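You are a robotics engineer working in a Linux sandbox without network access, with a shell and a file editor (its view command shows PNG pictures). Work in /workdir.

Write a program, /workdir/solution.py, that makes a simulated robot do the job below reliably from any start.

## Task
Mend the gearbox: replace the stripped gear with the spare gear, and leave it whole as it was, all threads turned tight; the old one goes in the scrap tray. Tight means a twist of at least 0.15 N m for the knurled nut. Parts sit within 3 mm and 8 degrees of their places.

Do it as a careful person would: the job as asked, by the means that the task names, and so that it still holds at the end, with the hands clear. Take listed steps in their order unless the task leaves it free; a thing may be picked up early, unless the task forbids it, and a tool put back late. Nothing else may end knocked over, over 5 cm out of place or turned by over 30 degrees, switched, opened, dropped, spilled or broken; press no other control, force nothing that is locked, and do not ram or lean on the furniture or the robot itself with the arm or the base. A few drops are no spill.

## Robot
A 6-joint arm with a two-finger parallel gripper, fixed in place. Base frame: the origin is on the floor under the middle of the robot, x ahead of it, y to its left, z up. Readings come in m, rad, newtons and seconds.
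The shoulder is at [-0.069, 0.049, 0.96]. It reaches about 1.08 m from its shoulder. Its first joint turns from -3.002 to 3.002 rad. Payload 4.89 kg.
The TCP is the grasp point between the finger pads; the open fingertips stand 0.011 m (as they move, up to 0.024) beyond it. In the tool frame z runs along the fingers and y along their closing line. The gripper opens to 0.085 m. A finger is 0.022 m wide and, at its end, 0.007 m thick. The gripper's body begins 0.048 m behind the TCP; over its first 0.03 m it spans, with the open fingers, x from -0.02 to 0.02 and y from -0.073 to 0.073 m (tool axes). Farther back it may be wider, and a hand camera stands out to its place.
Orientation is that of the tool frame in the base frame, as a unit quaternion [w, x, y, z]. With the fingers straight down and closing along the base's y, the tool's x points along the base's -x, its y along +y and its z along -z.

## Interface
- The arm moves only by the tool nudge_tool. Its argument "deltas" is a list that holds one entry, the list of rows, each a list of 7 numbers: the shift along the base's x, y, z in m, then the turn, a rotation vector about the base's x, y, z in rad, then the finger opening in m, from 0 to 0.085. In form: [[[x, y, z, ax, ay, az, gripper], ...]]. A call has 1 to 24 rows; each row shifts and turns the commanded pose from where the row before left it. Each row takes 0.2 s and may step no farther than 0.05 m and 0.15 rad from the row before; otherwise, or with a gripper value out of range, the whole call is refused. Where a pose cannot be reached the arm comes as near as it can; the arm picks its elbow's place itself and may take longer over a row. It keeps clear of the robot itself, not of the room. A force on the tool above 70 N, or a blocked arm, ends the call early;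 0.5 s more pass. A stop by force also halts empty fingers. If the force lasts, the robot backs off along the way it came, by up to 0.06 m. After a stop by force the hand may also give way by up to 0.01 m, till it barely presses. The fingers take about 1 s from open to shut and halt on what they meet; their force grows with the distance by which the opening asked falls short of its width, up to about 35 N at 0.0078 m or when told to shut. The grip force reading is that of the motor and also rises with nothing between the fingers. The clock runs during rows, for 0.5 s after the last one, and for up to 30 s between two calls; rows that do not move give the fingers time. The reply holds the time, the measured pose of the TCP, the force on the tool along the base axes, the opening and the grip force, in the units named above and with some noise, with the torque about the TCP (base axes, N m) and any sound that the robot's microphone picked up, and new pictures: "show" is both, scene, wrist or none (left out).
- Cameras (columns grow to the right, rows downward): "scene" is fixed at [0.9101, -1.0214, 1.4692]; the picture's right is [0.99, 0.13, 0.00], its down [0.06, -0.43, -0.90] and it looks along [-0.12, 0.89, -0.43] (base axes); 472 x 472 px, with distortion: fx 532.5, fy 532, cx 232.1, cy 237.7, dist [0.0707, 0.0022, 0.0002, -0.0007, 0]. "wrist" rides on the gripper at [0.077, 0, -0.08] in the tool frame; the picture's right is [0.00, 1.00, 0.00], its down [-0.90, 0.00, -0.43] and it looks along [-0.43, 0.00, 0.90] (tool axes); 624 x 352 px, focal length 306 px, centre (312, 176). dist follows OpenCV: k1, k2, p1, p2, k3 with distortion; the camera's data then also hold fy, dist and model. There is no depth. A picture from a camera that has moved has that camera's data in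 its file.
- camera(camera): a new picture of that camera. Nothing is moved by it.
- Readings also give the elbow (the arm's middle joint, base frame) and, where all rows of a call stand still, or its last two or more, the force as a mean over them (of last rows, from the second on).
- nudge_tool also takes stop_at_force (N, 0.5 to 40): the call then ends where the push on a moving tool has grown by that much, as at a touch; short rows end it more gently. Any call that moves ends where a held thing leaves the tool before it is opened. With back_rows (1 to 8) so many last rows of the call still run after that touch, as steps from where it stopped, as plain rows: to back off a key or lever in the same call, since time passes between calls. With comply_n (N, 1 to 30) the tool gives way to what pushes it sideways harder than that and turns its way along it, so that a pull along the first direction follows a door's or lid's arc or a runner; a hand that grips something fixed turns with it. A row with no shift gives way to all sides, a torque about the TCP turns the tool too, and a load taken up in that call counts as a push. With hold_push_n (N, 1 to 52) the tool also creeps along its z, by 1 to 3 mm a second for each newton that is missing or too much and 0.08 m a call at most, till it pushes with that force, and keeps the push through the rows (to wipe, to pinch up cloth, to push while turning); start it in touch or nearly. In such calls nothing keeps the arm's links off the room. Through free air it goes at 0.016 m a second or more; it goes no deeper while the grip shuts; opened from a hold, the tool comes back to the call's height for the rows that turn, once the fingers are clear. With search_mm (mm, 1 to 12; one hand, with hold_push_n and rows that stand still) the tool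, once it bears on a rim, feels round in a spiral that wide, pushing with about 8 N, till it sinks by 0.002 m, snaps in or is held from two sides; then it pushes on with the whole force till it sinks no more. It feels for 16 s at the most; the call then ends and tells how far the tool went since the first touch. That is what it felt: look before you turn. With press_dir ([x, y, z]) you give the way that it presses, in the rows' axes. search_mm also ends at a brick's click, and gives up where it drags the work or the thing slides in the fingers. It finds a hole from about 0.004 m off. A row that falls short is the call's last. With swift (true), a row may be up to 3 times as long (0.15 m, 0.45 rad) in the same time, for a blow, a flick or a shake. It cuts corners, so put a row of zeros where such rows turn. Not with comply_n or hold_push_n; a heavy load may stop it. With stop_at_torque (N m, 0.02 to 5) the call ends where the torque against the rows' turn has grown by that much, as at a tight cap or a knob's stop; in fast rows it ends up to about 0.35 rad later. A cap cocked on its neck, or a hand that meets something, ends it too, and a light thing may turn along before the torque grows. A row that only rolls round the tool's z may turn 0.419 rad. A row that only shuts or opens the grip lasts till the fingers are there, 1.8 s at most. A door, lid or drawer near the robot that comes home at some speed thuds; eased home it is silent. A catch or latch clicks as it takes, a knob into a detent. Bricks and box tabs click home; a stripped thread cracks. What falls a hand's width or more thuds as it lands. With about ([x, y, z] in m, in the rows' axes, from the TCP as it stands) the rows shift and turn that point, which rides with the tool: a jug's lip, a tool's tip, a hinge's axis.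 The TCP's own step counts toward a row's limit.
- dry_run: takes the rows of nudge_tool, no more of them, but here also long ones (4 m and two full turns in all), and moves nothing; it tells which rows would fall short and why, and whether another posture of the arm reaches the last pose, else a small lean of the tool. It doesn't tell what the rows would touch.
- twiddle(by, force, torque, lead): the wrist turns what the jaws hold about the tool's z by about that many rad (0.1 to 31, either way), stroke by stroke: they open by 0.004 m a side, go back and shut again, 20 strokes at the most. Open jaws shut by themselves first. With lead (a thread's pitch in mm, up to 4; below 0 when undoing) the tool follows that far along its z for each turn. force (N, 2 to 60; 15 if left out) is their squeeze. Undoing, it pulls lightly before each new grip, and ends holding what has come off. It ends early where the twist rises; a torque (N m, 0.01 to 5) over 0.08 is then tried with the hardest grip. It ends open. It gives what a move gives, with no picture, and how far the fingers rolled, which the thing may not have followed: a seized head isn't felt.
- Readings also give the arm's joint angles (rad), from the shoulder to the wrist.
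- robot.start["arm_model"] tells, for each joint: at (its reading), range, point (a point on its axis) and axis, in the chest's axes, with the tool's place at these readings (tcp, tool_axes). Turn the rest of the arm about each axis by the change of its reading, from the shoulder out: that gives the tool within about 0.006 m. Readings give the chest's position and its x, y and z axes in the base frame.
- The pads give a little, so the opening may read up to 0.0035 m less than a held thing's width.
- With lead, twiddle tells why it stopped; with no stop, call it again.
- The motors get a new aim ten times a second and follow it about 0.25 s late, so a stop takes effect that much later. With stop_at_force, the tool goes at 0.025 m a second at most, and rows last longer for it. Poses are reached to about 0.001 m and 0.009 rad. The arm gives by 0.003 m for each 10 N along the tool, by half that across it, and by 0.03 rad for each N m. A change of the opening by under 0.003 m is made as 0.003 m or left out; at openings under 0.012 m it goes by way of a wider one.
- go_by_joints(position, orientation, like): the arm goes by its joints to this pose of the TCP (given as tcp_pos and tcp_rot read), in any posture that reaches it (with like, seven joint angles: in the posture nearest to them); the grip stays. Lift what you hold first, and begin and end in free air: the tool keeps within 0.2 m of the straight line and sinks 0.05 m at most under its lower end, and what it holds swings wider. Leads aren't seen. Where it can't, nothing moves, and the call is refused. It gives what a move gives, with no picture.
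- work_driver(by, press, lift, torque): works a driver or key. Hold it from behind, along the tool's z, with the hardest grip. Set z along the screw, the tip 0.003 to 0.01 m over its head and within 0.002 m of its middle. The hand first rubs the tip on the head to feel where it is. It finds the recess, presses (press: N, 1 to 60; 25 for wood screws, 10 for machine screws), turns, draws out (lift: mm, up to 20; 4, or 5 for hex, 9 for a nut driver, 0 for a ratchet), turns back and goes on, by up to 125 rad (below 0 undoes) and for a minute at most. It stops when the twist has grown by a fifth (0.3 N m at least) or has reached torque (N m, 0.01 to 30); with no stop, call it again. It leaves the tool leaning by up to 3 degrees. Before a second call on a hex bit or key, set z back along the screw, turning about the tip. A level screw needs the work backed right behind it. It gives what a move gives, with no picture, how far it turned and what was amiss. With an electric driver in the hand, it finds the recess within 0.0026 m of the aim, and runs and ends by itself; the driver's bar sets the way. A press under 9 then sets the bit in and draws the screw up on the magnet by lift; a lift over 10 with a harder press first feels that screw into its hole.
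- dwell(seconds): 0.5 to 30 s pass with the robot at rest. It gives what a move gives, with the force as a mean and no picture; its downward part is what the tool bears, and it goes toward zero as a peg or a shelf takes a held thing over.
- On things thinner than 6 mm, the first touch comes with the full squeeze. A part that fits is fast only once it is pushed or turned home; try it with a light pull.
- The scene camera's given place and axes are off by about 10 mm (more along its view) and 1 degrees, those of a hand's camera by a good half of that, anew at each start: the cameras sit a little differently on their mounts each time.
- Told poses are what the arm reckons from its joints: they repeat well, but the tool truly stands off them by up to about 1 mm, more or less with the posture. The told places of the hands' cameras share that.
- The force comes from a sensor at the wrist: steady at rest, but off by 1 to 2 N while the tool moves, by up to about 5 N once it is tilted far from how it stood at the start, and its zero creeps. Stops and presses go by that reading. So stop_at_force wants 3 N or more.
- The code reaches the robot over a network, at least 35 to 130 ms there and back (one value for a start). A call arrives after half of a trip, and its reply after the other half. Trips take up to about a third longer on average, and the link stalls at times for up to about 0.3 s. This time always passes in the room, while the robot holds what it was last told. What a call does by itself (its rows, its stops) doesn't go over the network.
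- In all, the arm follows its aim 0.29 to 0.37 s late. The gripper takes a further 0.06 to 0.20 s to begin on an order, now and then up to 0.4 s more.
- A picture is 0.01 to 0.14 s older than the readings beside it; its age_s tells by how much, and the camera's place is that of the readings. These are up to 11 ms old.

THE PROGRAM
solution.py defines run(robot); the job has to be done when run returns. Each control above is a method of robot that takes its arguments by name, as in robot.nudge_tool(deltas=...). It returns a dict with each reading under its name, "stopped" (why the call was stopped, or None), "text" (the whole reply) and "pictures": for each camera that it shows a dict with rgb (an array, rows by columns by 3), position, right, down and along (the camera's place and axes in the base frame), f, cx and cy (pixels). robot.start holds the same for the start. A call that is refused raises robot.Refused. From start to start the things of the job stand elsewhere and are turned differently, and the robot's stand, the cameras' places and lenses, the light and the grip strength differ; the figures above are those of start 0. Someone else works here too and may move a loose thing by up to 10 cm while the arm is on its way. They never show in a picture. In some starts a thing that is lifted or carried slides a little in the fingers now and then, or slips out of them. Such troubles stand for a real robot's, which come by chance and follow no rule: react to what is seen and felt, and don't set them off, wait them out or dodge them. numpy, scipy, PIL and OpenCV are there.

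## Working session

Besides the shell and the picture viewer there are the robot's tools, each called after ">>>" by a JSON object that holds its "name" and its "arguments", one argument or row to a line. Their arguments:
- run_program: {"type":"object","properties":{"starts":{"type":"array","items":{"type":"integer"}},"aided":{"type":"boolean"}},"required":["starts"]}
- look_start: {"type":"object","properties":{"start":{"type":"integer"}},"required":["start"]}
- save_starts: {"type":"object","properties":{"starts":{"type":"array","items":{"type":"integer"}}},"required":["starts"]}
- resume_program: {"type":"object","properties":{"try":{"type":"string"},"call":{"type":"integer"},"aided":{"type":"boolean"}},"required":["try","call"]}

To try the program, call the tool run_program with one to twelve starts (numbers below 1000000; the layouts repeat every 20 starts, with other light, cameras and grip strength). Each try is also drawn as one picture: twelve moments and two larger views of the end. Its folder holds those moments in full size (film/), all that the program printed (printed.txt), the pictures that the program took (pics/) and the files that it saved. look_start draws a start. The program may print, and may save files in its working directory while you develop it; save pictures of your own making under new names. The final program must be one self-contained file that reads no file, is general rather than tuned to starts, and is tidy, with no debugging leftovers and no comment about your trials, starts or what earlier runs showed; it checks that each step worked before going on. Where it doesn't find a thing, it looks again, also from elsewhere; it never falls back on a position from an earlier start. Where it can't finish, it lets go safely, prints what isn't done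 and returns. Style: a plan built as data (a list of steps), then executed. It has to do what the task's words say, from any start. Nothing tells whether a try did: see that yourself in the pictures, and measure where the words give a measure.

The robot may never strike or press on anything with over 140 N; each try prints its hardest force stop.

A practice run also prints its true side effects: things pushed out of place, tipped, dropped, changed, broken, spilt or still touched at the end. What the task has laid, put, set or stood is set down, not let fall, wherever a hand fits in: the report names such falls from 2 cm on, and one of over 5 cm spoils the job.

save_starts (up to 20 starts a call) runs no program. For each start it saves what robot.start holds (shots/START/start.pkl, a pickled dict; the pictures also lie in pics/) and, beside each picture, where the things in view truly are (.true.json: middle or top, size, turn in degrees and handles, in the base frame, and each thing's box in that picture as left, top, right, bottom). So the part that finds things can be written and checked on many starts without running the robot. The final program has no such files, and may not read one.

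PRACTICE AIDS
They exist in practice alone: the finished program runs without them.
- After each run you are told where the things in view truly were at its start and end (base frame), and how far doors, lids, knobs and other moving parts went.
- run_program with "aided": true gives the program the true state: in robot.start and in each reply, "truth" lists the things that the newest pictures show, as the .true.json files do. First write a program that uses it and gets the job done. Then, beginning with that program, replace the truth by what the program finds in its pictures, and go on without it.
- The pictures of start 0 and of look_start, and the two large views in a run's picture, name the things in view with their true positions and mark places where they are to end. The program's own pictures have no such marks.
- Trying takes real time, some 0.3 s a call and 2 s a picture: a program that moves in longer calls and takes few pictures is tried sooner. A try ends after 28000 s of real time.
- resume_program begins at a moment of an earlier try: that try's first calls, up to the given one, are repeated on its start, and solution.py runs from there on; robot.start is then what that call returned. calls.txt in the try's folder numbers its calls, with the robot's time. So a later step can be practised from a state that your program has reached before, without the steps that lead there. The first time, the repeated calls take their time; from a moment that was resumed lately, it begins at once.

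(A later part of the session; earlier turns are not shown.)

```bash
cd /workdir && sed -n '/STEP put the bridge/,/STEP screw the first/p' runs/015_start43/dev.txt | grep -v "picture<look" | cut -c1-200 | awk 'NR<=70' 
```

```text
[376.3] STEP put the bridge back
[379.3]     travel<travel<look_from<sight_thing [377.0, 780.4, 873.8] q7 -1.665 w 0.06 gf 0.1 F [0.2, -0.1, 0.1] Tz -0.05 
[380.2] LOOK 24 look_from<sight_thing<pick_up<take 
[380.2]   locate blue 1 reach 0.020 0.60(0.86) 0.16(0.46) 0.09(0.37) -> ([399.7, 824.7, 750.3], -25.85, 'off', [0.6, -0.2, 0.2], 'tilt', 0.0) 0.3s
[382.0]     travel<travel<pick_up<take [399.3, 824.5, 873.3] q7 -1.667 w 0.06 gf 0.0 F [0.3, 0.2, -0.1] Tz -0.05 
[385.4]     feel<pick_up<take<fit_part [399.6, 824.2, 810.2] q7 -1.66 w 0.06 gf 0.0 F [0.1, 0.2, 0.4] Tz -0.06 
[386.3] LOOK 25 pick_up<take<fit_part 
[386.3]   locate blue 1 reach 0.012 0.64(0.87) -> ([399.8, 824.6, 750.7], -25.79, 'off', [0.1, -0.0, 0.4], 'tilt', 0.0) 0.1s
[386.3]   triangulate [399.7, 824.6, 750.5] 0.88
[387.8]     feel<reach_round<pick_up<take [400.3, 824.8, 805.2] q7 -1.669 w 0.0396 gf 0.0 F [0.0, 0.3, 0.3] Tz -0.03 
[389.8]     feel<reach_round<pick_up<take [399.8, 825.0, 775.3] q7 -1.658 w 0.0396 gf 0.0 F [-0.3, 0.2, 0.0] Tz -0.03 
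[391.1]     open<shut<lift<pick_up [399.9, 824.9, 775.2] q7 -1.658 w 0.026 gf 27.9 F [0.1, 0.0, 0.1] Tz -0.05 
[392.3]     feel<lift<pick_up<take [399.5, 824.8, 780.4] q7 -1.658 w 0.026 gf 27.4 F [-0.1, 0.3, -1.0] Tz -0.05 
[397.9]     travel<travel<look_from<sight_gearbox [600.4, 529.0, 874.8] q7 -1.487 w 0.026 gf 27.4 F [-0.2, 0.1, -1.2] Tz -0.05 
[398.8]   locate blue 1 reach 0.006 0.56(0.89) -> ([600.4, 529.4, 850.0], -60.45, 'off', [0.1, 0.3, -0.0], 'tilt', 0.0) 0.1s
[398.8] LOOK 26 look_from<sight_gearbox<slide_on<fit_part grip [0.1, 0.0, -24.7] -> [0.3, -0.2, -24.7] yaw -3.140 tilt 0.002
[398.8]       TRUE gearbox bridge (0.599, 0.53, 0.854) -60.0 0 in hand [1.5, 0.7, -20.7]
[398.8]   locate grey 12 reach 0.012 0.33(0.71) -> ([634.9, 548.7, 750.1], -60.26, 'off', [-0.2, -0.0, 0.0], 'tilt', 0.0) 0.1s
[400.4]     travel<travel<look_from<sight_gearbox [634.7, 548.6, 875.0] q7 -1.499 w 0.026 gf 28.0 F [0.0, 0.2, -0.7] Tz -0.07 
[401.4]   locate blue 1 reach 0.006 0.48(0.81) -> ([635.0, 548.8, 850.3], -59.88, 'off', [0.3, 0.0, -0.0], 'tilt', 0.0) 0.1s
[401.4] LOOK 27 look_from<sight_gearbox<slide_on<fit_part grip [0.3, -0.2, -24.7] -> [0.2, -0.5, -24.7] yaw -3.138 tilt 0.002
[401.4]       TRUE gearbox bridge (0.634, 0.55, 0.854) -60.0 0 in hand [1.7, -0.2, -21.0]
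[401.4]   locate grey 12 reach 0.012 0.00(0.79) 0.08(0.41) -> None 0.1s
[404.4]     travel<travel<look_from<search [597.4, 515.8, 969.4] q7 -0.126 w 0.026 gf 27.9 F [0.2, 0.6, -1.1] Tz -0.07 
[405.4]   locate blue 1 reach 0.006 0.57(0.88) -> ([598.6, 516.1, 944.5], -139.06, 'off', [0.9, 0.5, 0.0], 'tilt', 0.0) 0.1s
[405.4] LOOK 28 look_from<search<sight_gearbox<slide_on grip [0.2, -0.5, -24.7] -> [1.2, -0.6, -24.7] yaw -3.140 tilt 0.002
[405.4]       TRUE gearbox bridge (0.597, 0.517, 0.948) -139.0 0 in hand [0.5, 1.1, -21.2]
[405.4]   locate grey 12 reach 0.293 0.03(0.24) 0.00(0.25) 0.02(0.18) -> None 6.7s
[414.5]     travel<travel<look_from<search [573.1, 498.9, 1110.4] q7 -0.134 w 0.026 gf 27.8 F [0.4, 0.6, -1.6] Tz -0.05 
[415.5]   locate blue 1 reach 0.006 0.57(0.86) -> ([576.2, 500.7, 1086.1], -139.01, 'off', [-0.1, -0.1, -0.0], 'tilt', 0.1) 0.1s
[415.5] LOOK 29 look_from<search<sight_gearbox<slide_on grip [1.2, -0.6, -24.7] -> [1.0, -0.6, -24.7] yaw -3.140 tilt 0.002
[415.5]       TRUE gearbox bridge (0.575, 0.502, 1.09) -139.0 6 in hand [1.4, 1.2, -20.7]
[415.5]   locate grey 12 reach 0.426 0.03(0.29) 0.00(0.21) 0.03(0.28) -> None 10.0s
[428.9]     travel<travel<look_from<search [349.2, 630.1, 1110.2] q7 -0.12 w 0.026 gf 27.6 F [0.5, 0.5, -1.0] Tz -0.03 
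[429.9]   locate blue 1 reach 0.006 0.58(0.87) -> ([351.6, 632.5, 1085.9], -119.02, 'off', [-0.1, -0.2, -0.0], 'tilt', 0.11) 0.1s
[429.9] LOOK 30 look_from<search<sight_gearbox<slide_on grip [1.0, -0.6, -24.7] -> [0.8, -0.7, -24.7] yaw -3.138 tilt 0.002
[429.9]       TRUE gearbox bridge (0.35, 0.633, 1.09) -119.0 6 in hand [0.9, 1.0, -20.5]
[429.9]   locate grey 12 reach 0.426 0.39(0.78) 0.12(0.51) 0.05(0.32) -> ([635.3, 549.2, 750.2], -60.29, 'off', [197.6, -235.9, 0.1], 'tilt', 0.0) 25.3s
[459.8]     travel<travel<look_from<sight_gearbox [634.9, 547.9, 875.2] q7 -1.497 w 0.026 gf 27.4 F [0.0, 0.5, -1.1] Tz -0.06 
[460.7]   locate blue 1 reach 0.006 0.54(0.87) -> ([634.9, 548.7, 850.1], -60.12, 'off', [-0.1, -0.2, 0.0], 'tilt', 0.0) 0.1s
[460.7] LOOK 31 look_from<sight_gearbox<slide_on<fit_part grip [0.8, -0.7, -24.7] -> [0.7, -0.5, -24.7] yaw -3.139 tilt 0.002
[460.7]   locate grey 12 reach 0.012 0.31(0.80) -> ([635.2, 548.8, 750.1], -60.25, 'off', [-0.0, -0.4, 0.0], 'tilt', 0.0) 0.1s
[462.3]     feel<slide_on<fit_part [634.8, 548.1, 860.7] q7 -1.497 w 0.026 gf 27.7 F [0.2, 0.1, -0.8] Tz -0.02 
[463.5]     settle<slide_on<fit_part [634.8, 548.2, 855.5] q7 -1.489 w 0.026 gf 27.9 F [0.2, 0.1, -1.2] Tz -0.04 
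[464.4]     settle<slide_on<fit_part [634.5, 547.4, 855.2] q7 -1.499 w 0.026 gf 27.7 F [0.0, 0.4, -1.0] Tz -0.05 
[465.4]     settle<slide_on<fit_part [634.6, 548.1, 855.0] q7 -1.501 w 0.026 gf 27.6 F [-0.1, 0.4, -1.2] Tz -0.05 
[466.4]     settle<slide_on<fit_part [635.6, 547.8, 855.7] q7 -1.491 w 0.026 gf 27.9 F [-0.1, 0.6, -1.2] Tz -0.06 
[467.3]     settle<slide_on<fit_part [634.7, 548.2, 855.4] q7 -1.491 w 0.026 gf 28.0 F [0.1, 0.3, -1.1] Tz -0.06 
[471.9]     feel<slide_on<fit_part [634.8, 548.2, 836.0] q7 -1.491 w 0.026 gf 27.9 F [-0.2, 0.3, 0.0] Tz -0.03 stopped in row 19: the force on the tool changed by as much as was ask
[473.3]     open<let_go<fit_part [634.8, 548.2, 836.1] q7 -1.491 w 0.0408 gf 0.1 F [0.0, 0.1, -0.1] Tz -0.05 
[474.9]     travel<travel<let_go<fit_part [634.7, 547.8, 873.6] q7 -1.491 w 0.0408 gf 0.1 F [-0.1, 0.4, -1.0] Tz -0.07 
[475.8] LOOK 32 fit_part 
[475.8]       TRUE gearbox bridge (0.634, 0.55, 0.815) -61.0 0 
[475.8]   locate blue 1 reach 0.004 0.56(0.93) -> ([635.0, 548.6, 811.1], -60.48, 'off', [-0.0, -0.1, 0.0], 'tilt', 0.0) 0.1s
[475.8] STEP screw the first nut tight
```

```bash
cd /workdir && cat build.sh && cat src/a_poses.py src/b_shapes.py src/c_things.py
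```

```text
#!/bin/bash
# usage: build.sh [dev]
cd /workdir
python - "$@" <<'PY'
import glob,sys
s='\n\n\n'.join(open(f).read().strip('\n') for f in sorted(glob.glob('src/[a-z]_*.py')))+'\n'
if 'dev' in sys.argv: s+=open('devhooks.py').read()
for a in sys.argv[1:]:
    if a.endswith('.py'): s+='\n'+open(a).read()
open('solution.py','w').write(s); compile(s,'solution.py','exec'); print(len(s.split('\n')),'lines')
PY
"""Mend the gearbox: swap its stripped gear for the spare and screw it together again."""
import math
from dataclasses import dataclass, field, replace
from functools import cached_property

import cv2
import numpy as np
from scipy import ndimage
from scipy.optimize import least_squares
from scipy.spatial.transform import Rotation

UP = np.array([0.0, 0.0, 1.0])
PI = math.pi


# ---------------------------------------------------------------------------- poses

def turn(yaw, pitch=0.0, roll=0.0):
    """Rotation matrix: roll about x, then pitch about y, then yaw about z."""
    return Rotation.from_euler('xyz', [roll, pitch, yaw]).as_matrix()


def heading(angle):
    return np.array([math.cos(angle), math.sin(angle), 0.0])


def bearing(way):
    return math.atan2(way[1], way[0])


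def wrap(angle, period=2 * PI):
    return (angle + period / 2) % period - period / 2


def apart(a, b):
    """Distance between two points as seen from above."""
    return math.hypot(a[0] - b[0], a[1] - b[1])


def at_height(point, z):
    return np.array([point[0], point[1], z], float)


@dataclass
class Pose:
    p: np.ndarray
    R: np.ndarray

    def __call__(self, points):
        return np.asarray(points, float) @ self.R.T + self.p

    def __matmul__(self, other):
        return Pose(self(other.p), self.R @ other.R)

    def inverse(self):
        return Pose(-self.R.T @ self.p, self.R.T)

    def moved(self, shift):
        return Pose(self.p + shift, self.R)

    def changed(self, six):
        """This pose shifted along and turned about its own axes."""
        return self @ Pose(np.array(six[:3], float), Rotation.from_rotvec(six[3:6]).as_matrix())

    @property
    def yaw(self):
        return math.atan2(-self.R[0, 1], self.R[1, 1])

    @property
    def tilt(self):
        return math.acos(np.clip(self.R[2, 2], -1, 1))


def level(p, yaw=0.0):
    return Pose(np.array(p, float), turn(yaw))
# --------------------------------------------------------------------------- shapes

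# Weights of red, green and blue that rise across one kind of edge; ANY takes any change.
ANY, TO_LIGHT, TO_WOOD, TO_BLUE = (0, 0, 0), (0.4, 0.4, 0.2), (1.0, 0, -0.8), (-0.7, 0, 0.7)

# A point on an edge: the edge's direction, the faces that meet there, and how it looks.
EDGE = np.dtype([('at', float, 3), ('along', float, 3), ('face', float, 3), ('side', float, 3),
                 ('colour', float, 3), ('weight', float), ('bore', bool)])


def edge(at, along, face, side, colour, weight, bore=False):
    points = np.zeros(len(at), EDGE)
    for name, value in zip(EDGE.names, (at, along, face, side, colour, weight, bore)):
        points[name] = value
    return points


def ring(middle, radius, face, colour, weight=1.0, bore=False):
    angles = np.linspace(0, 2 * PI, int(np.clip(radius / 0.0003, 16, 48)), endpoint=False)
    out = np.column_stack([np.cos(angles), np.sin(angles), 0 * angles])
    return edge(middle + radius * out, np.cross(UP, out), face * UP, out, colour, weight, bore)


@dataclass
class Solid:
    """A box, or an upright cylinder, in a thing's frame. With no weight it only hides things."""
    middle: np.ndarray
    half: np.ndarray
    colour: tuple = ANY
    weight: float = 1.0
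    round: bool = False

    def hides(self, points, eye, swell):
        """Which points it hides from the eye, if it is larger by swell all round."""
        start, half = points - self.middle, self.half + swell
        way = eye - points + 1e-9
        ends = np.stack([(-half - start) / way, (half - start) / way])
        enters, leaves = ends.min(0).max(-1), ends.max(0).min(-1)
        if self.round:
            a, b = (way[..., :2] ** 2).sum(-1), (way * start)[..., :2].sum(-1)
            root = np.sqrt(np.maximum(b * b - a * ((start[..., :2] ** 2).sum(-1) - half[0] ** 2), 0))
            enters, leaves = np.maximum(enters, (-b - root) / a), np.minimum(leaves, (root - b) / a)
        return np.maximum(enters, 0) < np.minimum(leaves, 1)

    @cached_property
    def corners(self):
        """Points along its sharp edges."""
        if self.round:
            return np.concatenate([ring(self.middle + face * self.half * UP, self.half[0], face,
                                        self.colour, self.weight) for face in (1, -1)])
        parts, axes = [], np.eye(3)
        for along, first, second in ((0, 2, 1), (1, 2, 0), (2, 0, 1)):
            run = np.linspace(-0.86, 0.86, int(np.clip(self.half[along] / 0.002, 1, 24)))
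            for face in (axes[first], -axes[first]):
                for side in (axes[second], -axes[second]):
                    at = self.middle + self.half * (face + side + np.outer(run, axes[along]))
                    parts.append(edge(at, axes[along], face, side, self.colour, self.weight))
        return np.concatenate(parts)

    def edges(self, eye):
        """Its sharp edges and, if it is round, the lines where its wall turns away from the eye."""
        parts = [self.corners]
        if self.round:
            radius, towards = self.half[0], bearing(eye - self.middle)
            spread = math.acos(radius / max(apart(eye, self.middle), radius))
            for way in (towards - spread, towards + spread):
                out, forth = heading(way), heading(way + PI / 2)
                at = self.middle + radius * out + np.outer(np.linspace(-0.7, 0.7, 5), self.half * UP)
                parts.append(edge(at, UP, out + forth, out - forth, self.colour, self.weight))
        return np.concatenate(parts)


def slab(length, width, foot, top, x=0.0, y=0.0, **look):
    return Solid(np.array([x, y, (foot + top) / 2]), np.array([length, width, top - foot]) / 2, **look)


def rod(radius, foot, top, x=0.0, **look):
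    return slab(2 * radius, 2 * radius, foot, top, x, round=True, **look)


@dataclass
class Shape:
    """What a thing looks like. Its frame has its origin in the middle of its underside."""
    solids: list
    bores: list = field(default_factory=list)  # each the middle of its mouth, its radius and its colour

    def joined(self, other, place):
        return Shape(self.solids + [replace(solid, middle=solid.middle + place) for solid in other.solids],
                     self.bores + [(np.add(middle, place), *rest) for middle, *rest in other.bores])

    def outline(self, eye):
        """The points of its edges that show from the eye."""
        points = np.concatenate([solid.edges(eye) for solid in self.solids if solid.weight] +
                                [ring(middle, radius, 1, colour, bore=True) for middle, radius, colour in self.bores])
        face, side = (((eye - points['at']) * points[name]).sum(1) > 0 for name in ('face', 'side'))
        crease = face & side & points['colour'].any(1)
        points = points[np.where(points['bore'], face, (face | side) & ~crease)]
        for solid in self.solids:
            points = points[~solid.hides(points['at'], eye, -0.0002)]
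        return points


def fingers(opening):
    """The two fingers and their links, in the hand's frame."""
    tip = 0.033 - math.sqrt(0.057 ** 2 - (opening / 2 - 0.0063) ** 2)
    return [slab(width, thickness, tip + foot, tip + top, y=way * (opening / 2 + 0.0015 + thickness / 2))
            for way in (1, -1) for width, thickness, foot, top in ((0.022, 0.0075, 0, 0.039), (0.036, 0.038, 0.039, 0.09))]
# --------------------------------------------------------------------------- things

BENCH = 0.75
WOOD = np.array([175.0, 113.0, 60.0])  # pictures are balanced so that the bench has this colour

# The gearbox, measured from the middle of its underside.
STUD, AXLE = 0.066, 0.027
GEAR_SEAT, BRIDGE_SEAT, NUT_SEAT = 0.038, 0.061, 0.069
AXLE_TOP, STUD_TOP, THREAD_TOP = 0.065, 0.078, 0.074
PITCH = 0.0008
BLOCK_TOP, TRAY_FLOOR = 0.01, 0.004


def wooden(r, g, b):
    return (g > 0.52 * r) & (g < 0.76 * r) & (b > 0.25 * g) & (b < 0.8 * g)


def glaring(r, g, b):
    return (r > 170) & (g >= 0.76 * r) & (g < r) & (b > 0.6 * g) & (b < g)


def white(r, g, b):
    return (r > 130) & (b > 0.72 * r) & (b < 1.15 * r)


def blue(r, g, b):
    return (b > 1.3 * r) & (b > 1.1 * g) & (b > 70)


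def red(r, g, b):
    return (r > 1.6 * g) & (b > 0.7 * g) & (r > 90)


def brass(r, g, b):
    return (g > 0.7 * r) & (b < 0.95 * g) & (r > 90)


def brown(r, g, b):
    return (g > 0.5 * r) & (g < 0.85 * r) & (b < g)


def grey(r, g, b):
    return (b > 0.8 * r) & (b < 1.3 * r)


@dataclass
class Kind:
    """How a kind of thing is known in a picture, and how it is held."""
    shape: Shape
    tint: callable
    marks: list  # points that show its tint
    period: float = 0.0  # the turn after which it looks the same; none if it is round
    sure: float = 0.13  # the least match with a picture that counts
    tips: float = 0.0  # the fingertips' height over its underside
    width: float = 0.0  # its width between the fingers


def around(radius, z):
    return [radius * heading(angle) + z * UP for angle in np.arange(6) * PI / 3]


CASING = Kind(Shape([slab(0.1699, 0.0958, 0.0045, 0.0072, colour=TO_WOOD),
                     slab(0.1498, 0.0555, 0.0335, 0.0376, colour=TO_WOOD),
                     slab(0.12, 0.045, 0.006, 0.034, weight=0),
                     *(rod(0.0023, BRIDGE_SEAT, STUD_TOP, x) for x in (STUD, -STUD)),
                     *(rod(0.005, GEAR_SEAT, BRIDGE_SEAT, x, weight=0) for x in (STUD, -STUD)),
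                     *(rod(0.0195, GEAR_SEAT, 0.05, x, weight=0) for x in (AXLE, -AXLE))]),
              grey, [(x, y, 0.0376) for x in (-0.055, 0.055) for y in (-0.022, 0.022)], PI, sure=0.2)
BRIDGE = Kind(Shape([slab(0.152, 0.026, 0, 0.008)],
                    [((x, 0, 0.008), 0.00205, TO_BLUE) for x in (-AXLE, 0, AXLE)] +
                    [((x, 0, 0.008), 0.003, TO_BLUE) for x in (-STUD, STUD)]),
              blue, [(x, y, 0.008) for x in (-0.045, -0.02, 0.02, 0.045) for y in (-0.007, 0.007)], PI,
              sure=0.25, tips=0.0013, width=0.026)
NUT = Kind(Shape([rod(0.01185, 0, 0.015)], [((0, 0, 0.015), 0.0026, TO_LIGHT)]),
           brass, around(0.007, 0.015), tips=0.002, width=0.0235)
SPARE_GEAR = Kind(Shape([rod(0.0075, 0, 0.006, weight=0.5), rod(0.0195, 0.006, 0.0125, weight=0.5),
                         rod(0.008, 0.0125, 0.022)], [((0, 0, 0.022), 0.002, TO_LIGHT)]),
                  white, around(0.013, 0.0125), tips=0.014, width=0.0157)
STRIPPED_GEAR = replace(SPARE_GEAR, tint=brown)
TRAY = Kind(Shape([slab(0.097, 0.097, 0.022, 0.024)]), red, around(0.035, 0.014), PI / 2, sure=0.25)
```

```bash
cd /workdir && cat src/d_pictures.py
```

```text
# ------------------------------------------------------------------------- pictures

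MOUNT_LOOSE = np.array([0.006] * 3 + [0.01] * 3)  # how far the hand's camera may sit from its told place


class View:
    """A picture with its camera; screens lists the (pose, solids) that stand in its way."""

    def __init__(self, picture, mount, gain, screens):
        self.rgb = np.asarray(picture['rgb'], np.float32) * np.float32(gain)
        axes = np.column_stack([picture['right'], picture['down'], picture['along']])
        self.told = Pose(np.array(picture['position'], float), Rotation.from_matrix(axes).as_matrix())
        self.focus = np.array([picture['f'], picture.get('fy', picture['f'])])
        self.centre = np.array([picture['cx'], picture['cy']]) - 0.5
        self.size = np.array(self.rgb.shape[1::-1])
        self.screens, self.tints = screens, {}
        self.set_mount(mount)

    def set_mount(self, mount):
        """mount is the camera's offset from its told place."""
        self.camera = self.told.changed(mount)

    def project(self, points):
        local = (points - self.camera.p) @ self.camera.R
        return local[..., :2] / np.maximum(local[..., 2:], 1e-4) * self.focus + self.centre

    def in_sight(self, points):
        pixels = self.project(points)
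        seen = ((pixels >= 3) & (pixels <= self.size - 4)).all(-1)
        for pose, solids in self.screens:
            local = pose.inverse()
            for solid in solids:
                seen &= ~solid.hides(local(points), local(self.camera.p), 0.001)
        return seen

    def sample(self, layer, points):
        """What a layer of the picture's size holds where these points show."""
        pixels = np.clip(np.rint(self.project(points)), 0, self.size - 1).astype(int)
        return layer[pixels[..., 1], pixels[..., 0]]

    def tinted(self, tint):
        if tint not in self.tints:
            self.tints[tint] = tint(*cv2.split(cv2.GaussianBlur(self.rgb, (0, 0), 0.8)))
        return self.tints[tint]

    @cached_property
    def grain(self):
        """For each pixel a complex number: how plain an edge is there, and twice its direction."""
        slope = (cv2.Scharr(self.rgb, -1, 1, 0) + 1j * cv2.Scharr(self.rgb, -1, 0, 1)) / 32
        doubled = (slope ** 2).mean(2) / ((np.abs(slope) ** 2).mean(2) + 25)
        return ndimage.gaussian_filter(doubled, 0.8)

    def outline(self, shape, pose):
        """A thing's edge points in sight, their pixels, and the way out across them."""
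        points = shape.outline(pose.inverse()(self.camera.p))
        points = points[self.in_sight(pose(points['at']))]
        pixels = self.project(pose(points['at']))
        way_out = np.where(points['bore'][:, None], 0, points['face']) + points['side']
        along, out = (self.project(pose(points['at'] + 1e-4 * way)) - pixels for way in (points['along'], way_out))
        across = along[:, ::-1] * [1, -1] / np.maximum(np.linalg.norm(along, axis=1, keepdims=True), 1e-9)
        return points, pixels, across * np.sign((across * out).sum(1, keepdims=True))


def grid(reach, cell):
    """Level shifts, a cell apart, that fill a square."""
    steps = np.arange(-math.ceil(reach / cell), math.ceil(reach / cell) + 1) * cell
    return np.stack(np.meshgrid(steps, steps, [0.0]), -1)[:, :, 0]


def likeness(view, shape, pose, shifts):
    """How well the picture's edges run along the shape's, for each of some small shifts of the pose."""
    points, _, across = view.outline(shape, pose)
    weights = points['weight'] * (across @ [1, -1j]) ** 2
    return (view.sample(view.grain, pose(points['at']) + shifts[:, None]) @ weights).real / (np.abs(weights).sum() + 20)


def tint_share(view, kind, pose, shifts):
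    """The share of a thing's marks in sight that show its tint, for each shift of the pose."""
    marks = pose(kind.marks) + shifts[:, None]
    seen = view.in_sight(marks)
    return (view.sample(view.tinted(kind.tint), marks) & seen).sum(1) / np.maximum(seen.sum(1), 2)


def scan(view, kind, guess, reach, sweep, shun):
    """The poses, up to reach and sweep from the guess, at which the picture is most like the thing."""
    cell = 1.6 * np.linalg.norm(guess.p - view.camera.p) / view.focus[0]
    shifts = grid(reach, cell).reshape(-1, 3)
    for place in shun:
        shifts = shifts[np.linalg.norm((guess.p + shifts - place)[:, :2], axis=1) > 0.018]
    if sweep > 0.2:
        patches = cv2.blur(np.float32(view.tinted(kind.tint)), (9, 9))
        middles = guess(np.mean(kind.marks, 0)) + shifts
        shifts = shifts[(view.sample(patches, middles) > 0.15) & view.in_sight(middles)]
    found = []
    for angle in np.linspace(-sweep, sweep, 2 * math.ceil(sweep * kind.shape.solids[0].half[0] / cell) + 1):
        pose = Pose(guess.p, turn(angle) @ guess.R)
        likely = shifts[tint_share(view, kind, pose, shifts) > 0.45]
        tiles = np.rint(likely / 0.04) @ [1, 1000, 0]
        for tile in np.unique(tiles):
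            near = likely[tiles == tile]
            scores = likeness(view, kind.shape, pose.moved(near.mean(0)), near - near.mean(0))
            found.append((scores.max(), pose.moved(near[scores.argmax()])))
    best = []
    for _, pose in sorted(found, key=lambda entry: -entry[0]):
        if len(best) < 3 and all(apart(pose.p, other.p) > 0.01 for other in best):
            best.append(pose)
    return best


def trace(view, shape, pose, span):
    """Looks for each edge point within span pixels of where the pose puts it."""
    points, pixels, across = view.outline(shape, pose)
    if not len(points):
        return points, pixels, across
    steps = np.arange(-span - 0.75, span + 0.76, 0.25)
    lines = np.float32(pixels[:, None] + steps[None, :, None] * across[:, None])
    rgb = cv2.remap(view.rgb, lines, None, cv2.INTER_CUBIC, borderMode=cv2.BORDER_REPLICATE)
    change, steps = rgb[:, 4:] - rgb[:, :-4], steps[2:-2]
    rise = np.where(points['colour'].any(1, keepdims=True), (change * points['colour'][:, None]).sum(2),
                    np.linalg.norm(change, axis=2) / 1.7)
    peak = (rise[:, 1:-1] >= rise[:, :-2]) & (rise[:, 1:-1] >= rise[:, 2:])
    merit = np.where(peak, rise[:, 1:-1], 0) * np.exp(-0.5 * (steps[1:-1] / span) ** 2)
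    best, rows = merit.argmax(1) + 1, np.arange(len(pixels))
    before, top, after = (rise[rows, best + i] for i in (-1, 0, 1))
    offset = steps[best] + 0.125 * (after - before) / np.maximum(2 * top - before - after, 1e-6)
    good = (merit.max(1) > 0) & (top > 4)
    points['weight'] *= np.clip(top / 15, 0, 1) * good
    return points, pixels + np.where(good, offset, 0)[:, None] * across, across


def fit(views, shape, guess, loose, mount=None):
    """Moves the guess until the shape lies on the pictures' edges.

    loose tells how far it may be off along and about its own axes. If the camera's mount is
    given, that is bettered too, in place. Gives the pose and the share of edges that agree.
    """
    loose = np.array(loose if mount is None else [*loose, *MOUNT_LOOSE], float)
    free, change = loose > 0, np.zeros(len(loose))

    def misses(x):
        change[free] = x
        pose, parts = guess.changed(change), []
        for view, (points, pixels, across) in zip(views, found):
            if mount is not None:
                view.set_mount(mount + change[6:])
            parts.append(((view.project(pose(points['at'])) - pixels) * across).sum(1))
        return np.concatenate(parts)

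    for span in (3, 2, 1.5):
        found = [trace(view, shape, guess.changed(change), span) for view in views]
        points = np.concatenate([entry[0] for entry in found])
        best = least_squares(lambda x: np.concatenate([misses(x) * points['weight'], 0.5 * x / loose[free]]),
                             change[free], x_scale=loose[free], loss='cauchy', f_scale=span / 4, max_nfev=10)
        agrees = (np.abs(misses(best.x)) < 0.9) & (points['weight'] > 0.3)
    if mount is not None:
        mount += change[6:]
    return guess.changed(change), agrees.sum() / max(len(agrees), 50)


def play(kind, height=0.0):
    """How far a thing that lies level may be off a scanned pose, as fit takes it."""
    return [0.003, 0.003, height, 0, 0, 0.03 * bool(kind.period)]


def rate(view, kind, pose, share):
    """How well a fitted pose matches a picture, in its edges and its colour."""
    still = np.zeros((1, 3))
    return share * likeness(view, kind.shape, pose, still)[0] * min(1.3 * tint_share(view, kind, pose, still)[0], 1)


def locate(view, kind, guesses, reach, sweep=0.05, height=0.0, shun=()):
    """The thing's pose near one of the guesses and away from the places to shun, if it shows there."""
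    best, found = kind.sure, None
    for guess in guesses:
        for rough in scan(view, kind, guess, reach, min(sweep, kind.period / 2), shun):
            pose, share = fit([view], kind.shape, rough, play(kind, height))
            match = rate(view, kind, pose, share)
            if match > best:
                best, found = match, pose
    return found


def triangulate(views, kind, poses):
    """The pose of a thing that each of two pictures has shown at a guessed height."""
    top = np.array(kind.shape.bores[0][0]) * UP
    rays = [pose(top) - view.camera.p for view, pose in zip(views, poses)]
    lengths = np.linalg.lstsq(np.column_stack([rays[0], -rays[1]]), views[1].camera.p - views[0].camera.p, rcond=None)[0]
    return fit(views, kind.shape, poses[1].moved((lengths[1] - 1) * rays[1]), play(kind, 0.003))


class BenchMap:
    """Where the pictures have shown the bench to be bare."""
    CELL = 0.004

    def __init__(self, middle):
        self.places = middle + grid(0.4, self.CELL)
        self.bare, self.pale = np.zeros((2, *self.places.shape[:2]), bool)
        self.shunned = []

    def note(self, view):
        seen = view.in_sight(self.places)
        wood, light, glare = (view.sample(view.tinted(tint), self.places) for tint in (wooden, white, glaring))
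        self.bare[seen & ~glare] = wood[seen & ~glare]
        self.pale[seen] = light[seen]

    def room(self, taken):
        """For each place, how far the bench is free round it; taken lists (pose, half size, margin).

        Wide pale things, such as a stand with a leaflet, may be tall and get a wider berth.
        """
        tall = cv2.morphologyEx(np.uint8(self.pale & ~self.bare), cv2.MORPH_OPEN, np.ones((6, 6)))
        free = cv2.medianBlur(np.uint8(self.bare), 5) & (self.distances(1 - tall) > 0.06)
        for pose, half, margin in taken + self.shunned:
            beyond = np.maximum(np.abs(pose.inverse()(self.places)[..., :2]) - half[:2], 0)
            free[np.linalg.norm(beyond, axis=-1) < margin] = 0
        return self.distances(free)

    def distances(self, mask):
        return self.CELL * cv2.distanceTransform(mask, cv2.DIST_L2, 5)

    def shifted(self, layer, way):
        """For each place, what the layer holds that far from it."""
        return ndimage.shift(layer, -way[1::-1] / self.CELL, order=0)
```

```bash
cd /workdir && cat src/e_arm.py
```

```text
# ------------------------------------------------------------------------------ arm

TIP, FINGER = 0.0235, 0.011  # the fingertips' reach beyond the TCP in a grip, and half their width
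WIDE = 0.085
ROLL = 2.8  # how far the wrist may roll either way
STILL = np.zeros((1, 6))


class Setback(Exception):
    """Something did not work out; the step may be tried again."""


class Arm:
    """The arm. The hand's frame lies at the TCP, with z up the fingers and x away from the camera."""

    def __init__(self, robot):
        self.robot, self.opening, self.holding = robot, WIDE, False
        self.read(robot.start)

    def read(self, reply):
        w, x, y, z = reply['tcp_rot']
        self.hand = Pose(np.array(reply['tcp_pos']), Rotation.from_quat([x, y, z, w]).as_matrix() * [-1, 1, -1])
        self.swing, *_, self.roll = reply['joint angles']
        self.width, self.twist = reply['width'], reply['ft_torque'][2]
        if self.holding and (self.width < 0.008 or 'left the tool' in str(reply['stopped'])):
            self.holding = False
            raise Setback('it slipped out of the fingers')
        return reply

    def deltas(self, rows):
        """Rows as the robot takes them, rounded so that the roundings do not add up."""
        rounded = np.diff(np.cumsum(rows, 0).round(4), axis=0, prepend=0).round(4)
        return [[row + [self.opening] for row in rounded.tolist()]]

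    def send(self, rows, **guard):
        """Runs the rows and tells whether the guard ended them."""
        for first in range(0, len(rows), 24):
            stopped = self.read(self.robot.nudge_tool(deltas=self.deltas(rows[first:first + 24]), **guard))['stopped']
            if stopped and not guard:
                raise Setback(f'the arm was held up ({stopped})')
            if stopped:
                return True
        return False

    def route(self, goals, step, spin=0.14):
        """Rows that lead in straight lines through the goals, with the wrist turning the way that it can."""
        def wound(pose, roll=0.0):
            near = self.swing - roll + wrap(bearing(pose.p) - bearing(self.hand.p))
            lean = Rotation.from_matrix(turn(-pose.yaw) @ pose.R).as_rotvec()
            return np.array([*pose.p, near + wrap(pose.yaw - near), *lean])

        stops, legs = [wound(self.hand, self.roll), *map(wound, goals)], []
        for start, end in zip(stops, stops[1:]):
            way = end - start
            count = math.ceil(max(np.linalg.norm(way[:3]) / step, np.linalg.norm(way[3:]) / spin, 1))
            line = np.linspace(start, end, count + 1)
            turns = Rotation.from_euler('z', line[:, 3:4]) * Rotation.from_rotvec(line[:, 4:])
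            legs += [np.hstack([np.diff(line[:, :3], axis=0), (turns[1:] * turns[:-1].inv()).as_rotvec()]), STILL]
        return np.vstack(legs[:-1])

    def reaches(self, pose):
        """Whether the hand gets there with a little to spare."""
        rows = self.route([pose.moved(0.006 * heading(bearing(pose.p)))], 1.0, 1.0)
        return 'would fall short' not in self.robot.dry_run(deltas=self.deltas(rows))

    def drawn_in(self, pose):
        """The pose, or if that is too far away, one nearer to the robot."""
        for _ in range(20):
            if self.reaches(pose):
                return pose
            pose = pose.moved(-0.008 * heading(bearing(pose.p)))
        raise Setback('it is out of reach')

    def travel(self, goal, clear):
        """Goes to the goal, or to over it, without crossing anything below the height clear."""
        goals = [self.hand, goal] if self.hand.p[2] < clear - 0.003 else [goal]
        goals = [self.drawn_in(pose.moved(max(clear - pose.p[2], 0) * UP)) for pose in goals]
        self.send(self.route(goals, 0.022 if self.holding else 0.04))

    def feel(self, goal, step=0.005, force=4):
        """Goes slowly towards the goal and tells whether it touched something on the way."""
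        return self.send(self.route([goal], step, 0.05), stop_at_force=force)

    def settle(self, goal, within=0.0003):
        """Takes out what is left of the way to a pose close by."""
        for _ in range(5):
            off = goal.inverse() @ self.hand
            if apart(goal.p, self.hand.p) < within and abs(off.p[2]) < 2 * within and abs(off.yaw) < 25 * within:
                return
            self.send(self.route([goal], 0.005))

    def roll_by(self, angle, pitch=0.0, **guard):
        """Rolls the wrist, clockwise from above, and follows a thread of that pitch."""
        count = math.ceil(abs(angle) / 0.41 + 1e-6)
        down = -self.hand.R[:, 2]
        return self.send(np.tile(np.concatenate([down * pitch / (2 * PI), down]) * angle / count, (count, 1)), **guard)

    def open(self, opening):
        self.holding, self.opening = False, opening
        self.send(STILL)

    def shut(self, width):
        """Shuts the fingers on something of that width."""
        self.open(0.0)
        if abs(self.width - width) > 0.003:
            raise Setback('the fingers did not shut on it')
        self.holding = True

    def twiddle(self, **options):
        """Has the wrist work a nut by itself and tells why it stopped."""
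        self.holding = False
        stopped = self.read(self.robot.twiddle(**options))['stopped']
        self.opening = min(round(self.width, 4), WIDE)
        return str(stopped)

    def picture(self):
        return self.read(self.robot.nudge_tool(deltas=self.deltas(STILL), show='wrist'))['pictures']['wrist']
```

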